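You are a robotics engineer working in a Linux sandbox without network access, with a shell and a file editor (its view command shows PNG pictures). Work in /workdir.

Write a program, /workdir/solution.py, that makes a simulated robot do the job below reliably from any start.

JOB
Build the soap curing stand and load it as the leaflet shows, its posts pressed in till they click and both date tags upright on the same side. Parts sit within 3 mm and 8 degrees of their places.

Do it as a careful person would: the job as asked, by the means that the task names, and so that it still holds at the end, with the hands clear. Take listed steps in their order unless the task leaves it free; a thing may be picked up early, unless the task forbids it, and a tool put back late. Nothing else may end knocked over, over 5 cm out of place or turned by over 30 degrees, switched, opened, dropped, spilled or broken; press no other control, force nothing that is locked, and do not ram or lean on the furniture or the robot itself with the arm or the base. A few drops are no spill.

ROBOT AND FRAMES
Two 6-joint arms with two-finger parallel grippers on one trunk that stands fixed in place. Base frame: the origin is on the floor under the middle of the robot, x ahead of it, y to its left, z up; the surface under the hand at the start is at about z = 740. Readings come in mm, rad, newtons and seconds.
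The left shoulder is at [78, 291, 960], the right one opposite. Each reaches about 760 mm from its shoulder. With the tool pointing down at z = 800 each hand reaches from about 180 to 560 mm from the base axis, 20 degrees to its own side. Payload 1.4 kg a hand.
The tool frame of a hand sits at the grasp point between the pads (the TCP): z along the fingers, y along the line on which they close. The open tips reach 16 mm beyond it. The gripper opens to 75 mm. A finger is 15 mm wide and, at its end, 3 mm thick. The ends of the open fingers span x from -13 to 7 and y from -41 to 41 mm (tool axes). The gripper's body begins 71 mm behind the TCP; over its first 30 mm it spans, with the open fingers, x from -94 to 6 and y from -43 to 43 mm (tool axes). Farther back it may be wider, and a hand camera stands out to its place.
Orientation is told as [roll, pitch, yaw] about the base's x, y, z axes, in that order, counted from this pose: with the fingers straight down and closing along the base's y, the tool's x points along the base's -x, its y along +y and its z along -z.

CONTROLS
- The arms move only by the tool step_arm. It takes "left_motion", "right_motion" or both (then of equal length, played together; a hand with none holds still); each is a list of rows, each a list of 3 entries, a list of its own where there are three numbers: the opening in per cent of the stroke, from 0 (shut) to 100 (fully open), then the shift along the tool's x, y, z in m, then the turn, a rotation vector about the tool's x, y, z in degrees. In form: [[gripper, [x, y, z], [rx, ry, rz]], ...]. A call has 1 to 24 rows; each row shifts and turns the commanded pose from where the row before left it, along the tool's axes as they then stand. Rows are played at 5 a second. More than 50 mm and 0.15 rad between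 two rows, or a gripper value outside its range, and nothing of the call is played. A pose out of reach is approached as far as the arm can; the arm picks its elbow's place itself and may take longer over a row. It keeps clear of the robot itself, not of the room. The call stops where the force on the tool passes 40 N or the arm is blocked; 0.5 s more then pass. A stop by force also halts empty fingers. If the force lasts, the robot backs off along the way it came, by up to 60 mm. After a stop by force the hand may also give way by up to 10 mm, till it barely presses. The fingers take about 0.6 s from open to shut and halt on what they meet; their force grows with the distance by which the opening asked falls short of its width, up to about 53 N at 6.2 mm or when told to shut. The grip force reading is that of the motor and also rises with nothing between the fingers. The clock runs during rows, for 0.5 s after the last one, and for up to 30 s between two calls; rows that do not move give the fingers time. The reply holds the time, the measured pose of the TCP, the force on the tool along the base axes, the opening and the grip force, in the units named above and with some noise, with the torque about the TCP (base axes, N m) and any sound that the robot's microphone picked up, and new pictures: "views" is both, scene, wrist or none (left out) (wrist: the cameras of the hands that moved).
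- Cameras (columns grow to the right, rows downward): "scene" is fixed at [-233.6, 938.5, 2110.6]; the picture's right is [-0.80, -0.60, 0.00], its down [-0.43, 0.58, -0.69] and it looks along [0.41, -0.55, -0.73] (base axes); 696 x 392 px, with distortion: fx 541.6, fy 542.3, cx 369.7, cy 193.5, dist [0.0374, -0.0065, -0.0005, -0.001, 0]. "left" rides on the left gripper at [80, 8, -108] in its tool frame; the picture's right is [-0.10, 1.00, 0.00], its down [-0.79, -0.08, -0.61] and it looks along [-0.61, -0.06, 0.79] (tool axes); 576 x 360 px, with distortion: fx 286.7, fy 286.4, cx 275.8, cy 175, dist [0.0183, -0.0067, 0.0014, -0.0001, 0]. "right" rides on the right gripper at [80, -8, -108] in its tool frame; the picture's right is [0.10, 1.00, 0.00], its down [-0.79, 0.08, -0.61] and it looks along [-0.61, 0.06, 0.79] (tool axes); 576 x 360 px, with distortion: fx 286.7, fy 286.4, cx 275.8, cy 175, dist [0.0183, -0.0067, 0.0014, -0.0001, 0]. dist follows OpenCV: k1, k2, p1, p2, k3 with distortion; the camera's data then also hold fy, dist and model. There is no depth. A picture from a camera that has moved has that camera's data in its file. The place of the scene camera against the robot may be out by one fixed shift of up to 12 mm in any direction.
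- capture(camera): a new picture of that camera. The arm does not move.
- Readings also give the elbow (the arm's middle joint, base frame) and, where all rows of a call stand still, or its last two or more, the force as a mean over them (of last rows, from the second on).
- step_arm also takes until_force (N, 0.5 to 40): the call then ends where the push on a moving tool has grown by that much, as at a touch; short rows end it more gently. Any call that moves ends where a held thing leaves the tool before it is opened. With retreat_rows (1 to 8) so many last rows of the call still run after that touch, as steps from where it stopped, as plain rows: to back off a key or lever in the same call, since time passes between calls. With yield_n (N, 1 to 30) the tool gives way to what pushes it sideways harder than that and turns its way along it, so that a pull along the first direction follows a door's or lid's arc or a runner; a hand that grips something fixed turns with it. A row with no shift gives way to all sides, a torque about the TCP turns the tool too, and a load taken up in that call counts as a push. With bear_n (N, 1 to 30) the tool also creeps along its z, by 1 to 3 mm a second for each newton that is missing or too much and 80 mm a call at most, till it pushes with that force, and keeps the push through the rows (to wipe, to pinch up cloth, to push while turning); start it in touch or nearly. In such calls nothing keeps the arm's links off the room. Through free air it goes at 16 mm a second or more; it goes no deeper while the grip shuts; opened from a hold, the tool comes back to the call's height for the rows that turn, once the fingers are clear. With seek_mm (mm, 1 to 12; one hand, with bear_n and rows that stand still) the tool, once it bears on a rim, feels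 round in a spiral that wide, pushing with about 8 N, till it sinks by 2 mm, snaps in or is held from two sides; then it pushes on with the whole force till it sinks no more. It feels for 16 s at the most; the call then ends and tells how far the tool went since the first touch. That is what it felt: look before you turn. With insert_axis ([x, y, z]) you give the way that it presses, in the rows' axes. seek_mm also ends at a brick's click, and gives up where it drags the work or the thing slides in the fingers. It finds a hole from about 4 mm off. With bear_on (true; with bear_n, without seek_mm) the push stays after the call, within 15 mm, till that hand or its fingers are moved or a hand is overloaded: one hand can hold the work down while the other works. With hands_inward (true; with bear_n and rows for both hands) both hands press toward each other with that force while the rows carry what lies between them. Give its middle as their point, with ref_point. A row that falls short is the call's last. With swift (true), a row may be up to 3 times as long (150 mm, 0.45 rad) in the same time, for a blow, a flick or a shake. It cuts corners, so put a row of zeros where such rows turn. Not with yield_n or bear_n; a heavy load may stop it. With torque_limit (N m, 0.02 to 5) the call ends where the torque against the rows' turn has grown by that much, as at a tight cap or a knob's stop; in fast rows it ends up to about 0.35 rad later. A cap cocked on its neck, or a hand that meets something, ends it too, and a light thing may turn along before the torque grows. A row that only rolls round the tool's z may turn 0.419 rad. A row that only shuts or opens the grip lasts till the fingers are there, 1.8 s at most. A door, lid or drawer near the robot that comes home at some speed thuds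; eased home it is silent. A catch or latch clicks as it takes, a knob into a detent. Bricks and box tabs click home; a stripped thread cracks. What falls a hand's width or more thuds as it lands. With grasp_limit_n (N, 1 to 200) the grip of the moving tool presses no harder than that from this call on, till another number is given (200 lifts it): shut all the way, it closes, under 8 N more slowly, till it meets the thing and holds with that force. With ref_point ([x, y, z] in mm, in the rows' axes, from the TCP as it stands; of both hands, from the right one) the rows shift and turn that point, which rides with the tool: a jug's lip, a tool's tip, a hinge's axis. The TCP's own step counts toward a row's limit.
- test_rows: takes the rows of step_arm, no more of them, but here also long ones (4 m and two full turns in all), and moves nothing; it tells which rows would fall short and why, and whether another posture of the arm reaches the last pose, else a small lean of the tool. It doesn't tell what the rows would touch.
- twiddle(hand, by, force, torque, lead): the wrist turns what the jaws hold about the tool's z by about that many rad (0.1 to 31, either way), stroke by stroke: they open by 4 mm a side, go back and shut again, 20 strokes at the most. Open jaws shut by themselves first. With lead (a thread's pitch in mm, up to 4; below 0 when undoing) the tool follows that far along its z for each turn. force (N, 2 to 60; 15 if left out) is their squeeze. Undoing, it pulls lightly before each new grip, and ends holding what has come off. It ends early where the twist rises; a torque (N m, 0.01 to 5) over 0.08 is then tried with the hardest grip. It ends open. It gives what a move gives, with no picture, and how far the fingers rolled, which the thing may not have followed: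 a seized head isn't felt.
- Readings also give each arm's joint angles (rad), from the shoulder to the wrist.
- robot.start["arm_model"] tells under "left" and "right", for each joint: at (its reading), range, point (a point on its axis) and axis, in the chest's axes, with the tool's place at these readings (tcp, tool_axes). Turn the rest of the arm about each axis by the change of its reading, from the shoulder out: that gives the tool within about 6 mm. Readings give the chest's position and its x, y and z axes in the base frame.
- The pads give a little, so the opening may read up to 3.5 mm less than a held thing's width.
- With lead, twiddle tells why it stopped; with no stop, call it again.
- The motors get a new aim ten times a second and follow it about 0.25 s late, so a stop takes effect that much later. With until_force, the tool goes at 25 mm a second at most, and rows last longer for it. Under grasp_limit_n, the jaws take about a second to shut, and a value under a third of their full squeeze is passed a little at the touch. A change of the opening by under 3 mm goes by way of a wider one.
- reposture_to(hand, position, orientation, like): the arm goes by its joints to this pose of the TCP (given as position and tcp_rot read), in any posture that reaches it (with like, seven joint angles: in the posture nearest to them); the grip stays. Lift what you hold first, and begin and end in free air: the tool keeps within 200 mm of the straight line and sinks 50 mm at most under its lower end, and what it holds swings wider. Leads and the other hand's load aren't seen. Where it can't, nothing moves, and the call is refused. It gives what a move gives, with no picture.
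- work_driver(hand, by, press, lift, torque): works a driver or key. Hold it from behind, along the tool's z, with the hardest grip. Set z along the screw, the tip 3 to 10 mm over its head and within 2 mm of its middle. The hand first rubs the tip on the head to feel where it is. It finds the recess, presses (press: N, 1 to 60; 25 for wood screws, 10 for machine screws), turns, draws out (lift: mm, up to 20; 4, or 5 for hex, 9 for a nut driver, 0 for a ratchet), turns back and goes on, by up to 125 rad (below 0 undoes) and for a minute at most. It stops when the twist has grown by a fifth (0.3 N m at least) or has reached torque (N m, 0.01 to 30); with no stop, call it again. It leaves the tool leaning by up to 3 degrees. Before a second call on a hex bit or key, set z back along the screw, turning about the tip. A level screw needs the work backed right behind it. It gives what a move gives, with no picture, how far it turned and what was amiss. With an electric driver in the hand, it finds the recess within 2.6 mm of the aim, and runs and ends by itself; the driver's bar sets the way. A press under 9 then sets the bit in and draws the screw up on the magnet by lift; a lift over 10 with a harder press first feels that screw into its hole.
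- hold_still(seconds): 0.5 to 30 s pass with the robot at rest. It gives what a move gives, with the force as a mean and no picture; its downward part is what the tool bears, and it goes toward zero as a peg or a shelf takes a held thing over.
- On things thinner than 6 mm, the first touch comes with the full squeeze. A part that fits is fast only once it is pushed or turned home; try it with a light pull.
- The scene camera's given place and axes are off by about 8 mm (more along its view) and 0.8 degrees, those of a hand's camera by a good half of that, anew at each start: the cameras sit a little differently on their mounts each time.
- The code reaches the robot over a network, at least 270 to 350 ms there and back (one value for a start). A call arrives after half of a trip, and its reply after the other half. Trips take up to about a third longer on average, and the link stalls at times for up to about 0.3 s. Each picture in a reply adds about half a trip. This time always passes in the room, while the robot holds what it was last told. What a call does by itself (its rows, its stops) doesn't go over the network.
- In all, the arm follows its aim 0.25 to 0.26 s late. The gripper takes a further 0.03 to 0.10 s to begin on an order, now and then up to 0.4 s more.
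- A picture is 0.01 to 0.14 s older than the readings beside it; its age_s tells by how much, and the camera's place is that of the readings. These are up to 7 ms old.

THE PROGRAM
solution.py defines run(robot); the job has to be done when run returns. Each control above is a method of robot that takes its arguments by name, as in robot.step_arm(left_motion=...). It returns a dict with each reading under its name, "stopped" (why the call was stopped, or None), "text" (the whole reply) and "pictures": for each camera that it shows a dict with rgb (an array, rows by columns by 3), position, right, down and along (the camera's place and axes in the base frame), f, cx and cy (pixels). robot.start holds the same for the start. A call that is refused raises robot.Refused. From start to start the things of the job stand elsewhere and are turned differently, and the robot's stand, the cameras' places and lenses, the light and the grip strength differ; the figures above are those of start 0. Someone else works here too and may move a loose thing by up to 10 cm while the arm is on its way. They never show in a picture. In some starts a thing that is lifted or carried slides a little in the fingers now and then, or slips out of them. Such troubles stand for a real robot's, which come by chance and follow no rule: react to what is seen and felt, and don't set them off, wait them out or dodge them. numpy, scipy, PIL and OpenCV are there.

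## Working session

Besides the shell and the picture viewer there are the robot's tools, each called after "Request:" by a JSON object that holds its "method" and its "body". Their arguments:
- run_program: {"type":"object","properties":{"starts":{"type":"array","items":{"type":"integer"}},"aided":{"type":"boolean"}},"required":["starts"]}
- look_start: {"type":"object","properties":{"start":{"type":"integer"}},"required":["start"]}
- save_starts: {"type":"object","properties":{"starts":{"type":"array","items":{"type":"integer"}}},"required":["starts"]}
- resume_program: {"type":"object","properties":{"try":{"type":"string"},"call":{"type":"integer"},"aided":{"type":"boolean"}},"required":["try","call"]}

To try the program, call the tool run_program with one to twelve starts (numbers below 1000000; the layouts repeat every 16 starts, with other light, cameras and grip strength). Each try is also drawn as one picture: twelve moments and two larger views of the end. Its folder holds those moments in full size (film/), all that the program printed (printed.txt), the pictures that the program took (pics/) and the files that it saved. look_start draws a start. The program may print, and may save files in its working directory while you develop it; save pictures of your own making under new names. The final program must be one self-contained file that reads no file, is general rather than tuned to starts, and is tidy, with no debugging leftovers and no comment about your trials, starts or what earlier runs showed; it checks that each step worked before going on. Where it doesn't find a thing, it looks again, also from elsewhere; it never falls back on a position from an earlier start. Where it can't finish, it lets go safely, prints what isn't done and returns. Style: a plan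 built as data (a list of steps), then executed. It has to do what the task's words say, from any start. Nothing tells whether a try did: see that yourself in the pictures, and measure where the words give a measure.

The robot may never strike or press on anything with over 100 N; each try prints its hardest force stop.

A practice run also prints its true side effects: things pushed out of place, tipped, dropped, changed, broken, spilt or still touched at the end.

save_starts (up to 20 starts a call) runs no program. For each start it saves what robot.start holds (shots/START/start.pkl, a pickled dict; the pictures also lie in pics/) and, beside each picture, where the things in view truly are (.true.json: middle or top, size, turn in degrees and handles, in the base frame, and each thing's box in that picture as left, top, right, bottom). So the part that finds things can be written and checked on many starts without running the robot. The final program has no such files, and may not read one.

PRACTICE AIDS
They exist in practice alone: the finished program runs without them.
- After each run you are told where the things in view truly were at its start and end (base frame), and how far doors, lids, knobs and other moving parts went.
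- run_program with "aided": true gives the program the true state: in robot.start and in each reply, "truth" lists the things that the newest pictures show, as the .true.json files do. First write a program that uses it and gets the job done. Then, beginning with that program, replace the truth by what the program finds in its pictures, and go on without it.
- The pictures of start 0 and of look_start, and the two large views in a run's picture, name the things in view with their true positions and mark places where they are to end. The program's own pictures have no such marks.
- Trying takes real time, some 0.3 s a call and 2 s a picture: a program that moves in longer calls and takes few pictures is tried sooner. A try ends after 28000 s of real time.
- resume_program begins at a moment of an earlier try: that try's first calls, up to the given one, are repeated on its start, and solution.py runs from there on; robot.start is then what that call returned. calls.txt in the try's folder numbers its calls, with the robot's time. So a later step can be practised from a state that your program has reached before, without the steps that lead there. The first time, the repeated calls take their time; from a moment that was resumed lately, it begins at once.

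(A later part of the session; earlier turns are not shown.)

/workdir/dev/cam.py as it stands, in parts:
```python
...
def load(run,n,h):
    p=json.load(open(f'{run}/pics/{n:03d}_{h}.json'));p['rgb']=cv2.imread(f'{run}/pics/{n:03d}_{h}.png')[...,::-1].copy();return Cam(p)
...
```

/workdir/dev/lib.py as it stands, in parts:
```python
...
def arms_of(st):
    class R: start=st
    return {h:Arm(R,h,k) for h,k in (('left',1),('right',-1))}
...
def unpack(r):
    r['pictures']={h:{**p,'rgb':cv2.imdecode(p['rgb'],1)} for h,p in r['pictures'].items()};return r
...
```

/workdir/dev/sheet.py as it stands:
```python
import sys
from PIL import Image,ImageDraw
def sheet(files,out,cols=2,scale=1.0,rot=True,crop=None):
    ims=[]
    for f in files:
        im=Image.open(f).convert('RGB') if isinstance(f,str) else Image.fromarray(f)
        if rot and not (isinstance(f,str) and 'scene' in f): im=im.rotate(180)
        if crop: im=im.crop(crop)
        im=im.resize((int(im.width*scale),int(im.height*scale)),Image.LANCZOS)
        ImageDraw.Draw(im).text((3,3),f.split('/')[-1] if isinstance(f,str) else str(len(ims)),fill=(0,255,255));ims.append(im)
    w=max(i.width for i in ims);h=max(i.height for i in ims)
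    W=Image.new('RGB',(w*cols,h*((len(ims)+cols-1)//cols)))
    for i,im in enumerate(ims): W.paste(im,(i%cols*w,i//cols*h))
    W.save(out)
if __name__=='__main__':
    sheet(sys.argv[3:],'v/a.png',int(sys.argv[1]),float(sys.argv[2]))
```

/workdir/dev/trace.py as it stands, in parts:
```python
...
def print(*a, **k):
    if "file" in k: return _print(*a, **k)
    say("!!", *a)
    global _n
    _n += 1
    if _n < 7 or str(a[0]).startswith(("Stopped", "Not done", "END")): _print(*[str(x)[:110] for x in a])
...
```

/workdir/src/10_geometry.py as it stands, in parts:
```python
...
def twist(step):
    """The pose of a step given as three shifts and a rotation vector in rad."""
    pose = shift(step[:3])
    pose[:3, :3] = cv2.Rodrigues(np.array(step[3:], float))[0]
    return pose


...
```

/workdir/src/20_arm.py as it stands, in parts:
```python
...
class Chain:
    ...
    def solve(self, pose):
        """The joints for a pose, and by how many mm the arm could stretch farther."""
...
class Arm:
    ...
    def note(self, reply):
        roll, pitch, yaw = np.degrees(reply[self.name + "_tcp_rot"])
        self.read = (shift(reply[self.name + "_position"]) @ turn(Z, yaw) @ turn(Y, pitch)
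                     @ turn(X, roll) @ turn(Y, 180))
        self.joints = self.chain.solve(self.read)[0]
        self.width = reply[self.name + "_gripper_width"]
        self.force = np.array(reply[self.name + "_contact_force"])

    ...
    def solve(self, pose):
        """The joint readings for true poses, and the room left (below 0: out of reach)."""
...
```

```bash
cd /workdir; awk '/^SURVEY/{f=1} f' runs/008_start7/log.txt | cut -c1-200 | head -24; echo ......; awk '/^SURVEY/{f=1} f' runs/008_start0/log.txt | grep -v "^   #" | cut -c1-190 | uniq | head -120
```

```text
SURVEY [('base', [484.0, -123.0, 746.0]), ('deck', [344.0, -123.0, 746.0]), ('post', [297.0, 107.0, 802.0]), ('post', [297.0, 160.0, 803.0]), ('post', [297.0, 212.0, 803.0]), ('post', [297.0, 264.0, 8
MOVE charcoal soap [500.6 219.8 770.2] left w22 lean 22>22 askew 0 cost 0.4 SEAT [484.8  -2.3 789. ]
   #43 t102/155/19 l n10  [484.  218.  836.7] F [ 0.5 -0.4  0. ] w 44.4 0.0  
   #44 picture left
  confirm charcoal soap [-1.8  1.9 -0.5  0.2 -0.  -0.2] share 0.95 n74
   #45 t106/160/19 l n13 until=8 [495.3 224.1 778.2] F [-1.7 -0.2  1.3] w 44.4 0.0  
   #46 t109/164/19 l n1 grasp=15 [495.7 223.9 777.7] F [ 0.8 -0.4  0.3] w 21.8 15.1  
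   #47 t111/167/19 l n4  [495.5 223.7 800.7] F [-2.   0.6 -1.1] w 21.8 15.4  
   #48 t114/173/19 l n13  [483.8   9.9 828.6] F [-0.1  0.5  0.1] w 21.8 15.2  
   #49 picture left
  tray [ 0.2  1.3 -2.1  0.4  0.2  0.2]
  load [-0.8  0.1  0.2 -0.2 -0.2  0.1] share 0.66 n74 rel [-1.7 -0.4 31.3 -0.7 -0.5 -0.3] 
   #50 t116/177/19 l n4  [486.3   9.7 812.6] F [-6.2  4.  -1. ] w 21.8 15.2  
   #51 t119/184/19 l n7 until=5 [485.1  10.  797.3] F [-3.   2.8  0. ] w 21.8 15.0 stopped in row 7 (left hand): the force on the tool changed by as much as was asked; the commanded pose now li 
  sunk [-0.6  0.1 -0.   0.1 -0.  -0.1] (array([0., 0.]),)
  pressed True -0.0 
   #52 t120/186/19 l n1  [486.3   8.9 798.1] F [-3.4  2.7 -0.5] w 29.9 0.1  
   #53 t122/188/19 l n5  [479.5   9.6 829.3] F [ 0.6  0.  -1.9] w 29.9 0.1  
   #54 picture left
  tray [-1.2 -2.  -0.8  0.3  0.1 -0.2]
  confirm charcoal soap [-0.8 -1.5  0.6 -0.2 -0.1 -0.2] share 0.74 n63
MOVE clay soap [ 485.4 -341.9  771.1] right w22 lean 14>15 askew 0 cost 0.6 SEAT [ 482.5 -245.2  789. ]
!! Trying again: a place is out of reach
MOVE clay soap [ 485.4 -341.9  771.1] right w22 lean 14>15 askew 0 cost 0.6 SEAT [ 482.5 -245.2  789. ]
......
SURVEY [('base', [534.0, -72.0, 746.0]), ('deck', [394.0, -72.0, 746.0]), ('post', [346.0, 157.0, 802.0]), ('post', [346.0, 210.0, 802.0]), ('post', [346.0, 262.0, 802.0]), ('post', [346.0, 
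MOVE clay soap [ 385.7 -521.9  765.7] right w22 lean 14>15 askew 0 cost 0.6 SEAT [ 533.7 -193.2  789. ]
  confirm clay soap [ 1.1  0.8  0.4 -0.6 -0.2 -0.1] share 0.79 n74
  tray [ 0.3 -0.2 -0.6  0.   0.4  0. ]
  load [ 0.   0.2  0.8  0.1 -0.6  0.3] share 0.70 n74 rel [-1.7  0.4 31.   0.1 -0.8  0.5] 
  sunk [-0.2  0.   0.6  0.1  0.1 -0.1] (array([0., 0.]),)
  pressed True 0.6 
  tray [-0.4  1.9  0.4  0.   0.3  0.2]
  confirm clay soap [ 0.2  1.6  0.4  0.1 -0.3  0.1] share 0.83 n44
MOVE charcoal soap [ 396.5 -339.4  771. ] right w22 lean 14>15 askew 0 cost 0.2 SEAT [ 534. -149.  789.]
  confirm charcoal soap [ 1.1  1.  -0.1 -0.3  0.1  0.3] share 0.91 n67
  tray [ 0.4 -1.5 -0.   0.   0.4 -0.1]
  load [ 0.8  0.2  1.7 -0.4 -0.4  0. ] share 0.59 n74 rel [-0.7  2.2 29.9 -0.4 -0.4  0.4] 
  sunk [-0.4 -0.5 -0.   0.3  0.1 -0.1] (array([0., 0.]),)
  pressed True -0.0 
  tray [-0.1  1.2  0.8  0.1  0.3  0.1]
  confirm charcoal soap [ 0.5  1.5  0.1  0.3 -0.1 -0.1] share 0.89 n44
MOVE clay soap [551.2 154.2 771.5] right w22 lean 51>52 askew 0 cost 1.4 SEAT [ 534.1 -106.8  789. ]
  confirm clay soap [ 1.1 -1.4 -0.3  0.2  0.  -0.4] share 0.85 n60
  tray [ 0.2  0.6 -1.6  0.1  0.6 -0. ]
  load [-0.3 -0.1  0.8 -0.2 -0.1 -0.3] share 0.76 n74 rel [-3.1 -0.6 30.3 -0.3 -0.3 -0. ] 
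  sunk [ 3.   0.5  0.2  0.1 -0.4 -0.3] (array([0., 0.]),)
  pressed True 0.2 
  tray [-0.1  0.1 -1.2  0.2  0.5  0. ]
  confirm clay soap [ 1.6  1.   0.4  0.3 -0.4  0.1] share 0.84 n44
MOVE charcoal soap [690.9 231.6 763.8] left w22 lean 44>45 askew 0 cost 1.6 SEAT [533.8  51.1 789. ]
  confirm charcoal soap [-4.2 -1.3 -1.3 -0.8  0.2  0.1] share 0.73 n69
  tray [-0.4 -0.6 -1.6  0.1  0.2  0.2]
  load [ 0.8 -0.   0.4  0.   0.4 -0. ] share 0.65 n74 rel [ 0.3  1.4 32.4 -0.1  0.2 -0.6] 
  sunk [ 0.8 -0.3 -0.2 -0.3 -0.4 -0. ] (array([0., 0.]),)
  pressed True -0.2 
  tray [-1.5 -2.6 -0.9  0.1  0.1 -0.1]
  confirm charcoal soap [ 0.4 -1.4  0.6  0.  -0.1 -0.3] share 0.86 n63
MOVE clay soap [366.6 387.9 767.7] left w22 lean 16>22 askew 0 cost 1.4 SEAT [532.    5.4 789. ]
  confirm clay soap [0.8 0.  0.2 0.2 0.3 0.3] share 0.87 n60
  tray [ 0.8  2.1 -1.2  0.1  0.1 -0. ]
  load [-0.1 -0.  -0.1 -0.2  0.1 -0. ] share 0.48 n74 rel [-2.6  0.1 32.  -0.4  0.3  0.2] 
  sunk [ 0.3  0.8 13.3 -0.1 -0.1  0.1] (array([0., 0.]),)
  tray [ 0.5  0.1 -0.8  0.2 -0.   0.1]
  load [ 2.8 -0.  -7.4  0.  -0.   0.3] share 0.59 n74 rel [ 2.9  0.9  5.7 -0.1  0.   0.3] TOUCH
  sunk [ 1.  -0.1 14.5 -0.2 -0.   0.2] (array([-0.,  0.]),)
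  tray [-1.  -0.7 -1.2  0.2  0.  -0.1]
  load [-2.4  0.1 -3.6 -0.2 -0.3 -0.3] share 0.68 n69 rel [-0.8  1.2 11.9 -0.5 -0.4  0.1] TOUCH
  sunk [-1.1 -0.1 10.7  0.2  0.3 -0.2] (array([-0. , -0.8]),)
  tray [-0.7 -1.3 -1.   0.2  0.  -0.1]
  load [-0.9  0.2  1.2 -0.4 -0.2 -0.2] share 0.73 n74 rel [-1.8  1.6 12.  -0.2  0.2 -0. ] TOUCH
  sunk [-1.   2.1  8.3  0.4  0.5  0.1] (array([0.8, 0.8]),)
  tray [ 0.7  1.  -0.9  0.2  0.1  0.1]
  load [ 3.1 -0.3 -4.3  0.8 -0.3  0.4] share 0.75 n74 rel [1.6 0.8 4.3 1.1 0.3 0.4] TOUCH
  sunk [-1.6  0.8 13.5  0.  -0.1 -0. ] (array([-1.4,  0. ]),)
  tray [ 0.9  0.8  0.1  0.1 -0.   0.1]
  load [ 0.5 -0.2 -1.4  0.6 -0.2 -0.1] share 0.73 n74 rel [-2.1 -0.  12.   0.8 -0.1 -0.1] TOUCH
  sunk [ 0.3 -0.  14.6  0.1  0.1  0. ] (array([ 1.1, -1.1]),)
  tray [-0.   0.  -0.8  0.1  0.1 -0. ]
  load [-0.6  0.1  0.9 -0.1 -0.4  0.1] share 0.82 n74 rel [-0.3  0.  16.8 -0.1 -0.4  0.2] TOUCH
  sunk [ 0.7  0.7 16.4 -0.2  0.  -0.2] (array([0. , 1.8]),)
  tray [ 0.  -0.  -1.3  0.2 -0.  -0. ]
  load [-0.5  0.1  0.5 -0.2 -0.1 -0. ] share 0.85 n74 rel [ 0.4  1.  17.6 -0.5  0.  -0. ] TOUCH
  sunk [-0.8 -1.3 14.5 -0.2 -0.3  0.3] (array([-1.4, -1.4]),)
  tray [-0.3 -0.8 -0.4  0.2  0.  -0. ]
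  load [ 1.2 -0.2 -1.7  0.4  0.1  0. ] share 0.73 n74 rel [ 0.5 -0.5 12.   0.1 -0.1  0.4] TOUCH
  sunk [ 3.7 -1.1 10.5 -0.2 -0.3 -0.2] (array([2.1, 0. ]),)
  tray [-0.3  0.5 -1.4  0.2  0.1 -0. ]
  load [ 1.  -0.   0.1  0.2 -0.6  0.2] share 0.77 n68 rel [ 4.8 -1.5 12.1 -0.1 -0.9  0.1] TOUCH
  sunk [-0.6  0.4  6.7  0.  -0.2 -0.1] (array([-1.6,  1.6]),)
  pressed False 3.7 
  tray [-0.1 -0.4 -1.   0.2  0.  -0. ]
  load [-5.2  0.3  0.2  0.5 10.3 -0.8] share 0.78 n74 rel [-4.2  0.8  4.1  0.   9.7 -0.7] TOUCH
  sunk [ 1.7 -1.5 -0.   0.1 -0.5  0.2] (array([-0. , -2.4]),)
  pressed True -0.0 
  tray [-0.6 -1.1 -0.3  0.2  0.1 -0. ]
  confirm clay soap [ 0.7 -1.7 -0.  -0.1 -0.  -0.1] share 0.83 n44
MOVE charcoal soap [ 724.3 -334.8  761.5] right w22 lean 52>52 askew -10 cost 3.4 SEAT [532. -37. 789.]
  confirm charcoal soap [-2.2  0.8  0.2  0.2  0.2  0.3] share 0.58 n64
!! Trying again: the fingers met something at the charcoal soap
MOVE charcoal soap [ 722.1 -334.   761.7] right w22 lean 52>52 askew -10 cost 2.9 SEAT [532. -37. 789.]
  confirm charcoal soap [ 0.6 -2.1  0.1  0.1 -0.  -0.2] share 0.55 n64
!! Trying again: the fingers met something at the charcoal soap
MOVE charcoal soap [ 722.7 -336.1  761.8] right w22 lean 52>52 askew -10 cost 3.0 SEAT [532. -37. 789.]
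  confirm charcoal soap [ 0.3 -0.1  0.2  0.1  0.1 -0. ] share 0.57 n64
!! Trying again: the fingers met something at the charcoal soap
MOVE charcoal soap [ 723.  -336.2  762. ] right w22 lean 52>52 askew -10 cost 3.0 SEAT [532. -37. 789.]
  confirm charcoal soap [-0.4  0.3  0.1  0.1  0.1  0.1] share 0.58 n60
!! Trying again: the fingers met something at the charcoal soap
MOVE charcoal soap [ 722.6 -336.   762.1] right w22 lean 52>52 askew -10 cost 3.0 SEAT [532. -37. 789.]
  confirm charcoal soap [0.3 0.2 0.3 0.  0.1 0. ] share 0.59 n66
!! Trying again: the fingers met something at the charcoal soap
MOVE charcoal soap [ 722.9 -335.8  762.3] right w22 lean 52>52 askew -10 cost 3.1 SEAT [532. -37. 789.]
  confirm charcoal soap [ 0.1 -0.   0.2 -0.1 -0.   0. ] share 0.59 n66
!! Trying again: the fingers met something at the charcoal soap
MOVE charcoal soap [ 723.  -335.8  762.5] right w22 lean 51>52 askew -10 cost 3.1 SEAT [532. -37. 789.]
  confirm charcoal soap [-0.6 -0.5  0.1  0.   0.1 -0.2] share 0.60 n64
!! Trying again: the fingers met something at the charcoal soap
MOVE charcoal soap [ 722.4 -336.3  762.5] right w22 lean 51>52 askew -10 cost 3.0 SEAT [532. -37. 789.]
  confirm charcoal soap [ 0.4  0.1  0.2 -0.  -0.   0.1] share 0.64 n68
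!! Trying again: the fingers met something at the charcoal soap
MOVE charcoal soap [ 722.8 -336.2  762.7] right w22 lean 51>52 askew -10 cost 3.1 SEAT [532. -37. 789.]
  confirm charcoal soap [-0.2  0.8  0.2 -0.   0.   0.1] share 0.58 n63
!! Trying again: the fingers met something at the charcoal soap
MOVE charcoal soap [ 722.6 -335.5  762.9] right w22 lean 51>52 askew -10 cost 3.0 SEAT [532. -37. 789.]
  confirm charcoal soap [ 0.  -0.9  0.4 -0.  -0.  -0.2] share 0.57 n66
!! Trying again: the fingers met something at the charcoal soap
MOVE charcoal soap [ 722.6 -336.4  763.3] right w22 lean 51>52 askew -10 cost 3.0 SEAT [532. -37. 789.]
  confirm charcoal soap [-0.2 -0.   0.2  0.   0.1  0.1] share 0.60 n66
!! Trying again: the fingers met something at the charcoal soap
MOVE charcoal soap [ 722.4 -336.4  763.5] right w22 lean 51>52 askew -10 cost 3.1 SEAT [532. -37. 789.]
  confirm charcoal soap [-0.4 -0.2 -0.  -0.  -0.1 -0.1] share 0.59 n64
!! Trying again: the fingers met something at the charcoal soap
MOVE charcoal soap [ 722.  -336.6  763.4] right w22 lean 51>52 askew -10 cost 3.0 SEAT [532. -37. 789.]
  confirm charcoal soap [-0.3 -0.4 -0.  -0.  -0.   0. ] share 0.55 n64
!! Trying again: the fingers met something at the charcoal soap
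MOVE charcoal soap [ 721.8 -337.   763.4] right w22 lean 51>52 askew -10 cost 3.0 SEAT [532. -37. 789.]
  confirm charcoal soap [ 0.2  0.6 -0.  -0.1 -0.1  0.1] share 0.59 n63
!! Trying again: the fingers met something at the charcoal soap
MOVE charcoal soap [ 722.  -336.4  763.4] right w22 lean 51>52 askew -10 cost 3.0 SEAT [532. -37. 789.]
  confirm charcoal soap [-0.  -0.2  0.2  0.1  0.  -0.1] share 0.58 n66
!! Trying again: the fingers met something at the charcoal soap
MOVE charcoal soap [ 722.  -336.6  763.6] right w22 lean 51>52 askew -10 cost 3.0 SEAT [532. -37. 789.]
  confirm charcoal soap [ 0.  -0.6 -0.   0.  -0.   0. ] share 0.57 n63
!! Trying again: the fingers met something at the charcoal soap
```

```bash
cd /workdir; L=runs/008_start0/log.txt; n=$(grep -n "MOVE clay soap \[366" $L | cut -d: -f1); sed -n "$((n-16)),$((n+75))p" $L | sed 's/stopped in row/STOP/; s/(left hand).*//; s/(right hand).*//' | cut -c1-150; echo ....; n=$(grep -n "MOVE charcoal soap \[ 724" $L | cut -d: -f1);sed -n "$n,$((n+22))p" $L | cut -c1-230
```

```text
   #87 t190/303/20 l n12 until=8 [684.1 236.1 781.6] F [-6.7 -0.3  1. ] w 43.4 0.0  
   #88 t193/307/20 l n1 grasp=15 [684.1 236.2 780.1] F [-3.4 -0.2 -0.1] w 21.6 12.3  
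   #89 t194/309/20 l n4  [682.9 236.1 802. ] F [-1.  -0.6 -2. ] w 21.6 12.2  
   #90 t199/318/20 l n19  [526.4  49.1 836.2] F [0.1 0.3 0.3] w 21.6 11.6  
   #91 picture left
  tray [-0.4 -0.6 -1.6  0.1  0.2  0.2]
  load [ 0.8 -0.   0.4  0.   0.4 -0. ] share 0.65 n74 rel [ 0.3  1.4 32.4 -0.1  0.2 -0.6] 
   #92 t201/325/20 l n4  [526.2  48.1 820.2] F [0.4 1.  1.1] w 21.6 12.0  
   #93 t204/331/20 l n7 until=5 [526.8  47.8 803.7] F [-1.6 -0.3  2. ] w 21.6 11.9 STOP 7 
  sunk [ 0.8 -0.3 -0.2 -0.3 -0.4 -0. ] (array([0., 0.]),)
  pressed True -0.2 
   #94 t205/334/20 l n1  [527.8  47.4 803.7] F [ 0.1 -0.5  0.4] w 29.7 0.0  
   #95 t207/336/20 l n5  [516.   46.  834.3] F [ 3.8 -2.7 -1.9] w 29.7 0.1  
   #96 picture left
  tray [-1.5 -2.6 -0.9  0.1  0.1 -0.1]
  confirm charcoal soap [ 0.4 -1.4  0.6  0.  -0.1 -0.3] share 0.86 n63
MOVE clay soap [366.6 387.9 767.7] left w22 lean 16>22 askew 0 cost 1.4 SEAT [532.    5.4 789. ]
   #97 t212/343/20 l n15  [354.7 374.5 851.4] F [-0.1  0.   0.4] w 43.9 0.0  
   #98 picture left
  confirm clay soap [0.8 0.  0.2 0.2 0.3 0.3] share 0.87 n60
   #99 t216/349/20 l n13 until=8 [363.7 380.4 790.3] F [-1.5  0.8  1.5] w 43.9 0.0  
   #100 t218/354/20 l n1 grasp=15 [364.5 380.5 789.8] F [ 1.7  0.3 -0.3] w 21.4 10.6  
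   #101 t220/357/20 l n4  [363.7 379.7 813.5] F [-0.8  0.1 -1.7] w 21.4 10.3  
   #102 t225/366/20 l n21  [525.1   4.2 846.1] F [-0.8  1.   0.4] w 21.5 8.4  
   #103 picture left
  tray [ 0.8  2.1 -1.2  0.1  0.1 -0. ]
  load [-0.1 -0.  -0.1 -0.2  0.1 -0. ] share 0.48 n74 rel [-2.6  0.1 32.  -0.4  0.3  0.2] 
   #104 t227/371/20 l n4  [529.5   2.8 830.9] F [ 1.5 -0.7  0.1] w 21.5 9.1  
   #105 t228/373/20 l n1  [528.6   3.1 830.3] F [ 3.4 -3.6  0.1] w 21.5 9.3  
   #106 t229/375/20 l n1  [527.9   3.7 830.4] F [ 6.5 -4.7  0.5] w 21.5 9.3  
   #107 t230/378/20 l n1  [528.5   4.8 832.6] F [-5.7  2.4 -0.9] w 21.5 8.9  
   #108 t232/382/20 l n7 until=5 [528.3   5.2 827.9] F [ 4.5 -3.7  1.1] w 21.5 9.6 STOP 4 
  sunk [ 0.3  0.8 13.3 -0.1 -0.1  0.1] (array([0., 0.]),)
   #109 picture left
  tray [ 0.5  0.1 -0.8  0.2 -0.   0.1]
  load [ 2.8 -0.  -7.4  0.  -0.   0.3] share 0.59 n74 rel [ 2.9  0.9  5.7 -0.1  0.   0.3] TOUCH
   #110 t234/388/20 l n3  [528.4   5.7 839.1] F [-4.5  2.1 -1.8] w 21.5 10.1  
   #111 t235/389/20 l n1  [525.    4.4 836.7] F [ 4.2 -2.7 -0.5] w 21.5 8.7  
   #112 t236/392/20 l n6 until=5 [526.4   4.4 837. ] F [-4.3  4.5 -0.7] w 21.5 9.0 STOP 2 
  sunk [ 1.  -0.1 14.5 -0.2 -0.   0.2] (array([-0.,  0.]),)
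   #113 picture left
  tray [-1.  -0.7 -1.2  0.2  0.  -0.1]
  load [-2.4  0.1 -3.6 -0.2 -0.3 -0.3] share 0.68 n69 rel [-0.8  1.2 11.9 -0.5 -0.4  0.1] TOUCH
   #114 t238/397/20 l n2  [525.5   5.4 839.4] F [-2.   1.7 -1.5] w 21.5 9.7  
   #115 t239/400/20 l n1  [527.1   2.2 844.4] F [-5.4  5.4 -2. ] w 21.5 9.1  
   #116 t240/401/20 l n1  [526.4   2.7 842. ] F [-4.6  3.6 -1. ] w 21.5 9.9  
   #117 t242/404/20 l n7 until=5 [526.2   3.3 836.5] F [-2.   2.1 -1.5] w 21.5 9.4 STOP 3 
  sunk [-1.1 -0.1 10.7  0.2  0.3 -0.2] (array([-0. , -0.8]),)
   #118 picture left
  tray [-0.7 -1.3 -1.   0.2  0.  -0.1]
  load [-0.9  0.2  1.2 -0.4 -0.2 -0.2] share 0.73 n74 rel [-1.8  1.6 12.  -0.2  0.2 -0. ] TOUCH
   #119 t244/408/20 l n2  [527.1   3.  842. ] F [-3.7  2.  -1.5] w 21.5 9.4  
   #120 t245/410/20 l n1  [528.    1.8 842.7] F [-6.5  4.8 -1.1] w 21.5 9.9  
   #121 t246/413/20 l n7 until=5 [526.2   2.3 834.4] F [ 2.3 -0.8 -2.3] w 21.5 9.7 STOP 4 
   #122 t248/416/20 l n5 until=5 [526.5   3.3 832.3] F [ 3.9 -4.3  0.1] w 21.5 9.3 STOP 2 
   #123 t249/418/20 l n4 until=5 [526.9   3.6 833.1] F [ 0.9 -0.6 -1.2] w 21.5 9.8 STOP 2 
  sunk [-1.   2.1  8.3  0.4  0.5  0.1] (array([0.8, 0.8]),)
   #124 picture left
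  tray [ 0.7  1.  -0.9  0.2  0.1  0.1]
  load [ 3.1 -0.3 -4.3  0.8 -0.3  0.4] share 0.75 n74 rel [1.6 0.8 4.3 1.1 0.3 0.4] TOUCH
   #125 t251/422/20 l n4  [526.8   3.6 845.2] F [-0.9  0.4 -0.7] w 21.5 9.4  
   #126 t252/424/20 l n2  [521.4   5.3 842.4] F [ 5.3 -4.1 -1. ] w 21.5 9.6  
   #127 t253/427/20 l n1  [523.9   3.5 845.5] F [-1.7  1.3 -1.5] w 21.5 9.4  
   #128 t254/429/20 l n7 until=5 [523.5   4.4 842.7] F [ 5.2 -4.1 -0.3] w 21.5 9.4 STOP 1 
  sunk [-1.6  0.8 13.5  0.  -0.1 -0. ] (array([-1.4,  0. ]),)
   #129 picture left
  tray [ 0.9  0.8  0.1  0.1 -0.   0.1]
  load [ 0.5 -0.2 -1.4  0.6 -0.2 -0.1] share 0.73 n74 rel [-2.1 -0.  12.   0.8 -0.1 -0.1] TOUCH
   #130 t256/432/21 l n2  [525.1   2.6 847.9] F [-1.1  0.9 -2.2] w 21.5 9.3  
   #131 t257/433/21 l n1  [527.    3.8 849.6] F [-2.4  1.7 -1. ] w 21.5 9.5  
   #132 t258/435/21 l n1  [526.9   4.5 849.8] F [-2.4  1.4 -0.8] w 21.5 9.4  
   #133 t259/437/21 l n8 until=5 [525.4   5.1 846.6] F [-1.6  1.4 -2.6] w 21.5 10.1 STOP 2 
   #134 t260/438/21 l n7 until=5 [525.7   5.1 846.2] F [ 2.2 -0.6  0. ] w 21.5 9.5 STOP 2 
  sunk [ 0.3 -0.  14.6  0.1  0.1  0. ] (array([ 1.1, -1.1]),)
   #135 picture left
  tray [-0.   0.  -0.8  0.1  0.1 -0. ]
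  load [-0.6  0.1  0.9 -0.1 -0.4  0.1] share 0.82 n74 rel [-0.3  0.  16.8 -0.1 -0.4  0.2] TOUCH
   #136 t262/443/21 l n2  [527.3   4.2 851.2] F [-4.9  3.8 -1. ] w 21.5 9.3  
   #137 t264/444/21 l n2  [525.1   7.3 844.7] F [ 3.5 -2.5  0. ] w 21.5 8.9  
   #138 t265/445/21 l n1  [527.6   5.8 848.6] F [-4.5  3.1 -1.2] w 21.5 9.2  
   #139 t266/446/21 l n1  [524.4   8.7 842.4] F [ 5.4 -4.1 -0.9] w 21.5 9.0  
   #140 t267/449/21 l n1  [526.5   6.4 846.1] F [ 6.3 -4.2 -0.8] w 21.5 9.6  
   #141 t268/451/21 l n7 until=5 [527.    6.  846.1] F [-3.8  3.6 -1. ] w 21.5 9.7 STOP 3 
  sunk [ 0.7  0.7 16.4 -0.2  0.  -0.2] (array([0. , 1.8]),)
   #142 picture left
  tray [ 0.  -0.  -1.3  0.2 -0.  -0. ]
  load [-0.5  0.1  0.5 -0.2 -0.1 -0. ] share 0.85 n74 rel [ 0.4  1.  17.6 -0.5  0.  -0. ] TOUCH
   #143 t270/454/21 l n1  [526.3   6.1 847.6] F [ 6.2 -4.6 -1.6] w 21.5 9.3  
   #144 t271/457/21 l n1  [527.2   3.4 848.9] F [ 1.4 -0.9  0.2] w 21.5 9.0  
   #145 t272/459/21 l n1  [523.7   3.4 844.5] F [ 1.5 -0.7  1. ] w 21.5 9.4  
   #146 t273/462/21 l n1  [524.1   3.4 842. ] F [ 7.8 -5.9 -0.8] w 21.5 9.5  
   #147 t274/464/21 l n1  [526.9   3.4 846.7] F [-4.4  3.1 -1.3] w 21.5 9.7  
....
MOVE charcoal soap [ 724.3 -334.8  761.5] right w22 lean 52>52 askew -10 cost 3.4 SEAT [532. -37. 789.]
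   #172 t312/531/21 l n19  [ 226.4  471.  1020.2] F [1.9 1.3 1.1] w 29.7 0.0  
   #173 t316/536/21 r n16  [ 685.5 -368.9  837.7] F [ 3.6 -0.8  0.5] w 56.9 0.1  
   #174 picture right
  confirm charcoal soap [-2.2  0.8  0.2  0.2  0.2  0.3] share 0.58 n64
   #175 t318/539/21 r n12 until=8 [ 686.8 -369.   835.5] F [ 4.  -1.4 -1. ] w 56.9 0.1 stopped in row 2 (right hand): the force on the tool changed by as much as was asked; the commanded pose now l 
!! Trying again: the fingers met something at the charcoal soap
MOVE charcoal soap [ 722.1 -334.   761.7] right w22 lean 52>52 askew -10 cost 2.9 SEAT [532. -37. 789.]
   #176 t319/540/21 r n1  [ 683.6 -368.2  836.6] F [ 8.5 -2.  -1.1] w 56.9 0.0  
   #177 picture right
  confirm charcoal soap [ 0.6 -2.1  0.1  0.1 -0.  -0.2] share 0.55 n64
   #178 t321/543/21 r n12 until=8 [ 685.9 -366.7  832.1] F [ 3.4 -1.5 -1.2] w 56.9 0.0 stopped in row 4 (right hand): the force on the tool changed by as much as was asked; the commanded pose now l 
   #179 t323/544/21 r n11 until=8 [ 686.9 -366.8  829.8] F [ 5.2 -0.8 -0.9] w 56.9 0.0 stopped in row 3 (right hand): the force on the tool changed by as much as was asked; the commanded pose now l 
!! Trying again: the fingers met something at the charcoal soap
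MOVE charcoal soap [ 722.7 -336.1  761.8] right w22 lean 52>52 askew -10 cost 3.0 SEAT [532. -37. 789.]
   #180 t324/545/21 r n1  [ 683.3 -369.1  836.9] F [ 1.  -0.4 -0.4] w 56.9 0.1  
   #181 picture right
  confirm charcoal soap [ 0.3 -0.1  0.2  0.1  0.1 -0. ] share 0.57 n64
   #182 t326/549/21 r n12 until=8 [ 684.6 -367.8  835.1] F [ 4.8 -1.8 -1.8] w 56.9 0.1 stopped in row 3 (right hand): the force on the tool changed by as much as was asked; the commanded pose now l 
!! Trying again: the fingers met something at the charcoal soap
MOVE charcoal soap [ 723.  -336.2  762. ] right w22 lean 52>52 askew -10 cost 3.0 SEAT [532. -37. 789.]
   #183 t327/550/21 r n1  [ 687.2 -372.   842. ] F [-5.6  1.3  1.8] w 56.9 0.1  
   #184 picture right
```

```bash
cd /workdir; L=runs/008_start0/log.txt; n=$(grep -n "MOVE blue" $L | head -1| cut -d: -f1); sed -n "$((n-22)),$((n+75))p" $L | sed 's/stopped in row/STOP/; s/(left hand).*//; s/(right hand).*//' | cut -c1-150 | uniq
```

```text
   #298 picture right
  tray [ 2.9  0.8 -0.9  0.2  0.3 -0.1]
  load [-0.2  0.  -2.2  0.1  0.7 -0.1] share 0.81 n74 rel [-4.8 -3.1 23.6 -0.5  0.7  0.3] 
   #299 t478/761/25 r n2  [507.9 -33.7 832.9] F [-2.5 -1.9  0.7] w 22.0 14.6  
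   #300 t479/763/25 r n1  [509.2 -35.2 833.4] F [-2.2 -2.5  0.9] w 22.0 14.5  
   #301 t481/768/25 r n7 until=5 [510.  -34.6 825.1] F [-1.1  0.6  2.8] w 22.0 14.4 STOP 5 
   #302 t482/771/25 r n4 until=5 [510.1 -34.5 824.8] F [-4.7 -2.   3. ] w 22.0 14.6 STOP 2 
  sunk [ 1.8  0.8  8.9  0.1 -0.7 -0.1] (array([0., 0.]),)
   #303 picture right
  tray [ 0.8 -0.3 -1.3  0.2  0.4 -0. ]
  load [-20.8  -1.6   2.5   0.1   0.9   0.5] share 0.06 n74 rel [ 1.2  1.4  9.5  0.  -0.8  0. ] TOUCH
   #304 t484/777/25 r n2  [510.4 -35.  827.7] F [-0.1  1.2 -1.5] w 22.0 14.9  
   #305 t485/779/25 r n1  [509.2 -36.4 832.4] F [ 0.9  0.  -2.9] w 22.0 14.9  
   #306 t486/780/25 r n1  [509.4 -35.9 832.5] F [-0.5  0.3 -1.8] w 22.0 14.7  
   #307 t489/783/25 r n7 until=5 [510.  -35.4 817.9] F [0.3 1.1 2.7] w 22.0 14.4 STOP 7 
  sunk [ 0.4  0.1  2.  -0.1  0.  -0.1] (array([-0.,  0.]),)
  pressed True 2.0 
   #308 t490/786/25 r n1  [510.9 -34.2 817.8] F [-1.8 -1.6  1.8] w 29.8 0.1  
   #309 t492/787/25 r n5  [497.1 -33.2 849.6] F [ 2.3  2.1 -0.6] w 29.8 0.0  
   #310 picture right
  tray [-1.9  2.5 -0.7  0.2  0.3  0.1]
  confirm charcoal soap [ 0.6  2.6  0.1  0.1 -0.1 -0.1] share 0.87 n44
MOVE blue tag [ 346.4 -422.7  766.3] right w40 lean 18>18 askew 0 cost 2.2 SEAT [497.8 -70.1 784. ]
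   #311 t496/793/25 r n16  [ 329.8 -423.7  841. ] F [-0.6  0.6  1.6] w 62.0 0.0  
   #312 picture right
  confirm blue tag [ 1.3  0.3  0.3 -0.4  0.2  1.4] share 0.65 n62
   #313 t500/799/25 r n12 until=8 [ 344.2 -421.1  783.2] F [-0.5 -0.1  2.3] w 62.0 0.0  
   #314 t503/802/25 r n1 grasp=15 [ 344.6 -421.5  782.5] F [0.3 0.7 0.5] w 39.7 9.8  
   #315 t505/806/25 r n4  [ 345.2 -421.5  806.8] F [-0.4  0.4 -1.8] w 39.7 10.4  
   #316 t509/814/25 r n19  [495.6 -68.7 832.5] F [1.2 0.6 0.9] w 39.7 10.1  
   #317 picture right
  tray [ 1.1 -2.6  0.3  0.2 -0.2  0. ]
  load [ 0.7 -0.   1.5 -0.4  0.7 -0.1] share 0.85 n62 rel [-2.6  3.8 30.7 -0.4  1.   0.6] 
   #318 t512/820/25 r n4  [499.3 -71.8 818.9] F [ 0.3 -0.1  1.1] w 39.7 10.4  
   #319 t513/823/25 r n1  [498.3 -73.6 816.4] F [1.3 0.7 0.6] w 39.7 10.3  
   #320 t514/826/25 r n1  [497.6 -73.3 816. ] F [ 2.9  1.8 -0.7] w 39.7 10.3  
   #321 t515/828/25 r n1  [499.4 -71.2 819.3] F [-2.7 -1.6 -0.4] w 39.7 10.4  
   #322 t517/835/25 r n7 until=5 [497.8 -71.2 804.9] F [-1.8 -1.6  0. ] w 39.7 9.9 STOP 7 
   #323 t519/842/25 r n3 until=5 [497.9 -71.2 803.8] F [5.2 2.5 1.1] w 39.7 9.6 STOP 3 
  sunk [-0.1  1.2  2.4  0.3 -0.3 -0.1] (array([0., 0.]),)
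  pressed True 2.4 
   #324 t520/844/25 r n1  [497.7 -70.9 804.3] F [-2.5 -2.   0. ] w 44.4 0.0  
   #325 t522/850/25 r n5  [490.2 -71.6 835.7] F [ 0.8  0.1 -1.6] w 44.5 0.2  
   #326 picture right
  tray [-0.4  2.4  0.8  0.2  0.1  0.2]
  confirm blue tag [-0.1  2.3  1.3  0.2  0.2  0.4] share 0.94 n39
MOVE post [346.2 157.3 801.9] right w18 lean 22>22 askew 0 cost 0.1 SEAT [ 569.2 -232.2  805. ]
   #327 t533/871/33 r n12  [346.2 149.4 896.6] F [-1.  -1.8 -1.7] w 40.1 0.1  
   #328 picture right
  confirm post [ 0.1  2.6  1.6 -0.2  1.   0.1] share 0.65 n82
   #329 t537/876/33 r n13 until=8 [350.1 161.2 837.2] F [ 0.  -0.3  1.8] w 40.1 0.1  
   #330 t539/881/33 r n1 grasp=40 [350.1 162.3 836.8] F [0.2 0.9 1.4] w 16.9 37.2  
   #331 t541/885/34 r n4  [351.3 162.6 861. ] F [-1.3 -2.3 -1.2] w 16.9 36.5  
   #332 t546/893/34 r n22  [ 569.9 -233.7  861.3] F [ 4.1  0.9 -0.2] w 16.9 36.1  
   #333 picture right
  tray None
!! Trying again: the base is not where it was
   #334 t548/899/34 r n4  [ 568.5 -232.5  887.6] F [ 0.9 -0.4 -1.2] w 16.9 37.0  
!! Trying again: there is no place to set the post down
   #335 t550/902/34 r n4  [ 568.7 -233.1  915.8] F [-4.  -0.9 -1.6] w 16.9 36.8  
!! Trying again: there is no place to set the post down
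   #336 t552/905/34 r n4  [ 568.6 -232.1  943.8] F [-5.3 -1.2 -2.6] w 16.9 36.7  
!! Trying again: there is no place to set the post down
   #337 t554/909/34 r n4  [ 568.5 -232.3  969.1] F [-4.5 -0.6 -2.3] w 16.9 36.6  
!! Trying again: there is no place to set the post down
   #338 t555/913/34 r n4  [ 564.4 -233.2  992.9] F [-1.5 -0.3 -0.8] w 16.9 36.2  
!! Trying again: there is no place to set the post down
!! Trying again: a place is out of reach
```

```bash
cd /workdir; cat > dev/t14.py <<'E'
from lib import *
np.set_printoptions(precision=2,suppress=True,linewidth=200,sign=' ',floatmode='fixed')
def readlog2(d):
    f=open(d+'/log.pkl','rb');st=unpack(pickle.load(f));L=[]
    while True:
        try: L.append(pickle.load(f))
        except Exception: return st,L
st,L=readlog2('runs/008_start0');A=arms_of(st);a=A['left'];C=None
for n,(name,k,r) in enumerate(L,1):
    if name!='step_arm' or 'left_motion' not in k: continue
    q0=a.joints.copy()
    if C is None: C=a.read.copy()
    c0=a.chain.solve(C)[0]
    for g,s,w in k['left_motion']: C=C@twist(np.r_[np.array(s)*1000,np.radians(w)])
    a.note(r)
    if r['stopped']: C=a.read.copy()
    c=a.chain.solve(C)[0]
    if 99<n<165: print(n,len(k['left_motion']),'S' if r['stopped'] else ' ','dc',np.degrees(c-c0),'dq',np.degrees(a.joints-q0),'e',np.degrees(a.joints-c),np.array(r['left_contact_force']))
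E
timeout 100 python dev/t14.py
```

```text
100 1   dc [ 0.00  0.00  0.00  0.00  0.00  0.00] dq [-0.12  0.23 -0.20 -0.03 -0.28 -0.11] e [ 0.27 -0.44  1.12 -1.11  0.23  0.98] [ 1.70  0.30 -0.30]
101 4   dc [-0.00 -3.79 -2.28  5.99 -0.00 -0.00] dq [ 0.11 -3.72 -1.79  5.64  0.02  0.03] e [ 0.39 -0.37  1.60 -1.45  0.25  1.02] [-0.80  0.10 -1.70]
102 21   dc [ 47.95  44.19 -80.05  25.60  -1.85 -25.39] dq [ 47.66  44.12 -81.02  26.95  -1.50 -25.64] e [ 0.10 -0.43  0.62 -0.10  0.60  0.77] [-0.80  1.00  0.40]
104 4   dc [-0.06  1.20  1.12 -2.39  0.29 -0.36] dq [-0.07  1.48  0.70 -2.60  0.10 -0.47] e [ 0.08 -0.15  0.20 -0.31  0.42  0.66] [ 1.50 -0.70  0.10]
105 1   dc [-0.00 -0.28  0.42  0.21  0.19  0.09] dq [ 0.06  0.45 -0.81  0.85  0.13  0.11] e [ 0.14  0.57 -1.03  0.33  0.36  0.67] [ 3.40 -3.60  0.10]
106 1   dc [-0.06 -0.70  1.18 -0.61  0.06 -0.01] dq [-0.00 -1.17  2.32 -1.63  0.00 -0.11] e [ 0.20  0.10  0.11 -0.68  0.30  0.57] [ 6.50 -4.70  0.50]
107 1   dc [-0.05  0.46 -1.11  0.99  0.06  0.10] dq [-0.12  0.29 -1.10  1.04  0.04 -0.00] e [ 0.14 -0.06  0.11 -0.64  0.28  0.47] [-5.70  2.40 -0.90]
108 7 S dc [ 0.11 -0.20  1.46 -1.91  0.29  0.54] dq [-0.02 -0.14  1.35 -1.27  0.01  0.07] e [ 0.00  0.00  0.00  0.00  0.00  0.00] [ 4.50 -3.70  1.10]
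110 3   dc [ 0.00 -0.29 -1.88  2.16  0.00  0.00] dq [-0.04  0.41 -3.42  3.43  0.02 -0.05] e [-0.04  0.70 -1.55  1.27  0.02 -0.05] [-4.50  2.10 -1.80]
111 1   dc [ 0.30 -1.36  2.69 -1.69  0.06  0.01] dq [ 0.29 -1.28  3.04 -1.98 -0.03  0.16] e [-0.05  0.77 -1.19  0.97 -0.07  0.11] [ 4.20 -2.70 -0.50]
112 6 S dc [-0.14  0.87 -1.39  0.86 -0.11  0.13] dq [-0.09  0.09 -0.21 -0.11 -0.03  0.02] e [ 0.00  0.00  0.00  0.00  0.00  0.00] [-4.30  4.50 -0.70]
114 2   dc [-0.00 -0.10 -0.89  1.00  0.00 -0.00] dq [-0.04 -0.03 -0.55  0.90 -0.03 -0.02] e [-0.04  0.07  0.35 -0.10 -0.03 -0.02] [-2.00  1.70 -1.50]
115 1   dc [ 0.21  1.64 -3.86  2.45  0.24  0.05] dq [ 0.27  0.72 -2.43  1.42  0.31  0.08] e [ 0.02 -0.86  1.77 -1.12  0.04  0.00] [-5.40  5.40 -2.00]
116 1   dc [-0.06  0.95 -1.46  1.04 -0.07 -0.02] dq [-0.01  0.58 -0.67  0.59 -0.07 -0.11] e [ 0.07 -1.22  2.57 -1.57  0.04 -0.08] [-4.60  3.60 -1.00]
117 7 S dc [ 0.02 -0.81  2.96 -2.07 -0.01 -0.17] dq [-0.05  0.41  0.39 -0.50 -0.05 -0.08] e [ 0.00  0.00  0.00  0.00  0.00  0.00] [-2.00  2.10 -1.50]
119 2   dc [ 0.00 -0.05 -0.88  0.93  0.00  0.00] dq [-0.03  0.26 -1.74  1.42  0.01  0.07] e [-0.03  0.31 -0.85  0.48  0.01  0.07] [-3.70  2.00 -1.50]
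120 1   dc [ 0.06  0.88 -1.56  0.82  0.32  0.10] dq [ 0.16  1.15 -2.40  1.47  0.37 -0.01] e [ 0.08  0.57 -1.69  1.13  0.06 -0.04] [-6.50  4.80 -1.10]
121 7 S dc [ 0.13  0.63 -0.00 -0.14  0.06  0.05] dq [ 0.05  0.06  1.69 -1.27 -0.00  0.10] e [ 0.00  0.00  0.00  0.00  0.00  0.00] [ 2.30 -0.80 -2.30]
122 5 S dc [-0.11 -0.02  0.51 -0.44 -0.03  0.01] dq [-0.11 -0.02  0.51 -0.44 -0.03  0.01] e [ 0.00  0.00  0.00  0.00  0.00  0.00] [ 3.90 -4.30  0.10]
123 4 S dc [-0.06  0.19 -0.57  0.44 -0.01  0.07] dq [-0.06  0.19 -0.57  0.44 -0.01  0.07] e [ 0.00  0.00  0.00  0.00  0.00  0.00] [ 0.90 -0.60 -1.20]
125 4   dc [ 0.00  0.04 -2.85  2.81  0.00  0.00] dq [ 0.00  0.00 -2.75  2.72 -0.04 -0.11] e [ 0.00 -0.04  0.10 -0.09 -0.04 -0.11] [-0.90  0.40 -0.70]
126 2   dc [-0.08 -3.01  5.78 -3.64 -0.88 -0.09] dq [-0.08 -2.67  5.75 -3.10 -0.84 -0.14] e [ 0.01  0.30  0.07  0.45  0.00 -0.16] [ 5.30 -4.10 -1.00]
127 1   dc [-0.01 -0.33  0.03 -0.54 -0.04  0.05] dq [ 0.02 -0.37  0.17 -0.72  0.04  0.03] e [ 0.03  0.26  0.20  0.26  0.08 -0.17] [-1.70  1.30 -1.50]
128 7 S dc [-0.03  0.01  1.31 -0.56  0.03 -0.23] dq [-0.07 -0.25  1.11 -0.82 -0.05 -0.05] e [ 0.00  0.00  0.00  0.00  0.00  0.00] [ 5.20 -4.10 -0.30]
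130 2   dc [ 0.00 -0.05 -0.99  1.05  0.00  0.00] dq [ 0.06  0.13 -1.34  0.76  0.03  0.12] e [ 0.06  0.18 -0.35 -0.29  0.03  0.12] [-1.10  0.90 -2.20]
131 1   dc [-0.43  0.46 -1.00  0.71 -0.74 -0.03] dq [-0.36  0.12 -0.61  0.32 -0.51 -0.06] e [ 0.13 -0.16  0.04 -0.68  0.26  0.09] [-2.40  1.70 -1.00]
132 1   dc [-0.06  0.34 -0.38  0.38 -0.23  0.03] dq [-0.13  0.14 -0.35  0.40 -0.27 -0.03] e [ 0.06 -0.36  0.06 -0.66  0.22  0.03] [-2.40  1.40 -0.80]
133 8 S dc [ 0.11 -0.49  0.96 -1.12  0.31  0.09] dq [ 0.06 -0.12  0.90 -0.46  0.08  0.07] e [ 0.00  0.00  0.00  0.00  0.00  0.00] [-1.60  1.40 -2.60]
134 7 S dc [-0.02  0.11 -0.12  0.01 -0.01 -0.02] dq [-0.02  0.11 -0.12  0.01 -0.01 -0.02] e [ 0.00  0.00  0.00  0.00  0.00  0.00] [ 2.20 -0.60  0.00]
136 2   dc [ 0.00 -0.01 -0.88  0.90  0.00  0.00] dq [-0.02  0.17 -1.39  0.87 -0.02  0.01] e [-0.02  0.18 -0.50 -0.03 -0.02  0.01] [-4.90  3.80 -1.00]
137 2   dc [-0.25  0.16  0.69 -0.24 -0.31 -0.30] dq [-0.21  0.31  0.68  0.01 -0.25 -0.09] e [ 0.01  0.33 -0.52  0.22  0.04  0.22] [ 3.50 -2.50  0.00]
138 1   dc [-0.04 -0.15  0.00 -0.24 -0.06 -0.21] dq [-0.01  0.18 -1.13  0.31 -0.03 -0.24] e [ 0.04  0.66 -1.65  0.78  0.07  0.19] [-4.50  3.10 -1.20]
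139 1   dc [-0.03 -0.30  1.07 -0.53 -0.03  0.03] dq [-0.05 -0.34  1.90 -0.73  0.05  0.02] e [ 0.02  0.62 -0.82  0.58  0.14  0.18] [ 5.40 -4.10 -0.90]
140 1   dc [ 0.03 -0.01 -0.75  0.16 -0.08  0.02] dq [-0.02 -0.04 -0.65 -0.05 -0.34 -0.06] e [-0.03  0.59 -0.72  0.37 -0.11  0.10] [ 6.30 -4.20 -0.80]
141 7 S dc [-0.01  0.92 -1.34  0.68 -0.10  0.01] dq [ 0.02  0.32 -0.62  0.31  0.02 -0.09] e [ 0.00  0.00  0.00  0.00  0.00  0.00] [-3.80  3.60 -1.00]
143 1   dc [-0.00  0.01 -0.92  0.92 -0.00 -0.00] dq [ 0.04 -0.50  0.65 -0.25  0.06  0.12] e [ 0.04 -0.51  1.57 -1.16  0.06  0.12] [ 6.20 -4.60 -1.60]
144 1   dc [ 0.39  1.10 -1.66  0.98  0.44  0.35] dq [ 0.15  1.17 -2.57  1.46 -0.11 -0.01] e [-0.20 -0.44  0.66 -0.68 -0.49 -0.24] [ 1.40 -0.90  0.20]
145 1   dc [ 0.24 -0.12  1.00 -0.52  0.55  0.36] dq [ 0.36 -0.14  1.18 -0.36  0.58  0.36] e [-0.09 -0.47  0.83 -0.51 -0.46 -0.24] [ 1.50 -0.70  1.00]
146 1   dc [-0.11  0.04 -0.20 -0.16 -0.03 -0.00] dq [-0.02  0.19  0.20 -0.36  0.05  0.15] e [ 0.00 -0.31  1.23 -0.71 -0.37 -0.09] [ 7.80 -5.90 -0.80]
147 1   dc [-0.09 -0.14 -0.42  0.21 -0.08 -0.15] dq [-0.20 -0.24 -0.48  0.03 -0.14 -0.02] e [-0.11 -0.41  1.17 -0.89 -0.43  0.04] [-4.40  3.10 -1.30]
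148 7 S dc [-0.07 -0.71  2.19 -1.55 -0.32  0.10] dq [ 0.04 -0.30  1.02 -0.65  0.11  0.05] e [ 0.00  0.00  0.00  0.00  0.00  0.00] [-3.70  2.60 -0.90]
149 7 S dc [ 0.04 -0.06  0.42 -0.36  0.01  0.03] dq [ 0.04 -0.06  0.42 -0.36  0.01  0.03] e [ 0.00  0.00  0.00  0.00  0.00  0.00] [ 6.60 -4.20 -0.70]
151 2   dc [ 0.00 -0.01 -0.92  0.93  0.00  0.00] dq [-0.11  0.08 -1.46  0.87 -0.07 -0.06] e [-0.11  0.09 -0.55 -0.06 -0.07 -0.06] [-1.40  0.20 -0.70]
152 1   dc [-0.15  0.38 -0.49  0.59 -0.36 -0.43] dq [-0.09  0.80 -1.20  1.20 -0.26 -0.39] e [-0.05  0.51 -1.26  0.55  0.02 -0.02] [-6.50  4.00 -1.70]
153 1   dc [-0.06 -0.40  0.66 -0.58 -0.10 -0.04] dq [-0.01 -0.02 -0.07  0.09 -0.00 -0.01] e [ 0.00  0.89 -2.00  1.22  0.11  0.01] [-1.70  2.30 -1.50]
154 1   dc [-0.05 -0.36  0.71 -0.66 -0.09 -0.03] dq [-0.13 -0.35  1.15 -0.56 -0.06 -0.07] e [-0.08  0.90 -1.56  1.32  0.15 -0.04] [ 5.30 -3.40 -1.40]
155 1   dc [ 0.08 -0.06 -0.34 -0.14 -0.03  0.05] dq [ 0.03 -0.21 -0.11 -0.50 -0.14 -0.03] e [-0.12  0.76 -1.33  0.96  0.05 -0.12] [ 6.10 -4.40 -2.10]
156 7 S dc [-0.09  0.98 -0.29 -0.42  0.08 -0.21] dq [ 0.04  0.23  1.04 -1.39  0.03 -0.10] e [ 0.00  0.00  0.00  0.00  0.00  0.00] [-5.10  3.80 -1.20]
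158 2   dc [-0.00 -0.01 -0.98  0.99  0.00 -0.00] dq [ 0.01 -0.20  0.30 -0.10  0.00  0.01] e [ 0.01 -0.20  1.28 -1.08  0.00  0.01] [-0.80 -0.30 -1.80]
159 2   dc [-0.09 -1.30  1.30  0.85 -0.50  0.07] dq [-0.04 -1.40  1.41  0.72 -0.38  0.06] e [ 0.06 -0.30  1.39 -1.21  0.13  0.00] [ 4.40 -3.40 -1.40]
160 7 S dc [ 0.09 -0.13  3.19 -3.21  0.10 -0.08] dq [ 0.03  0.17  1.80 -1.99 -0.03 -0.08] e [ 0.00  0.00  0.00  0.00  0.00  0.00] [-4.30  4.00 -1.60]
161 4 S dc [ 0.01  0.32 -0.41  0.03  0.03 -0.00] dq [ 0.01  0.32 -0.41  0.03  0.03 -0.00] e [ 0.00  0.00  0.00  0.00  0.00  0.00] [-4.40  2.80 -1.30]
162 4 S dc [-0.09  0.14  0.02 -0.54 -0.07 -0.10] dq [-0.09  0.14  0.02 -0.54 -0.07 -0.10] e [ 0.00  0.00  0.00  0.00  0.00  0.00] [-5.40  3.00 -1.40]
163 5 S dc [ 0.01 -0.79  2.04 -1.56 -0.05  0.16] dq [ 0.01 -0.79  2.04 -1.56 -0.05  0.16] e [ 0.00  0.00  0.00  0.00  0.00  0.00] [ 4.30 -3.30  2.40]
```

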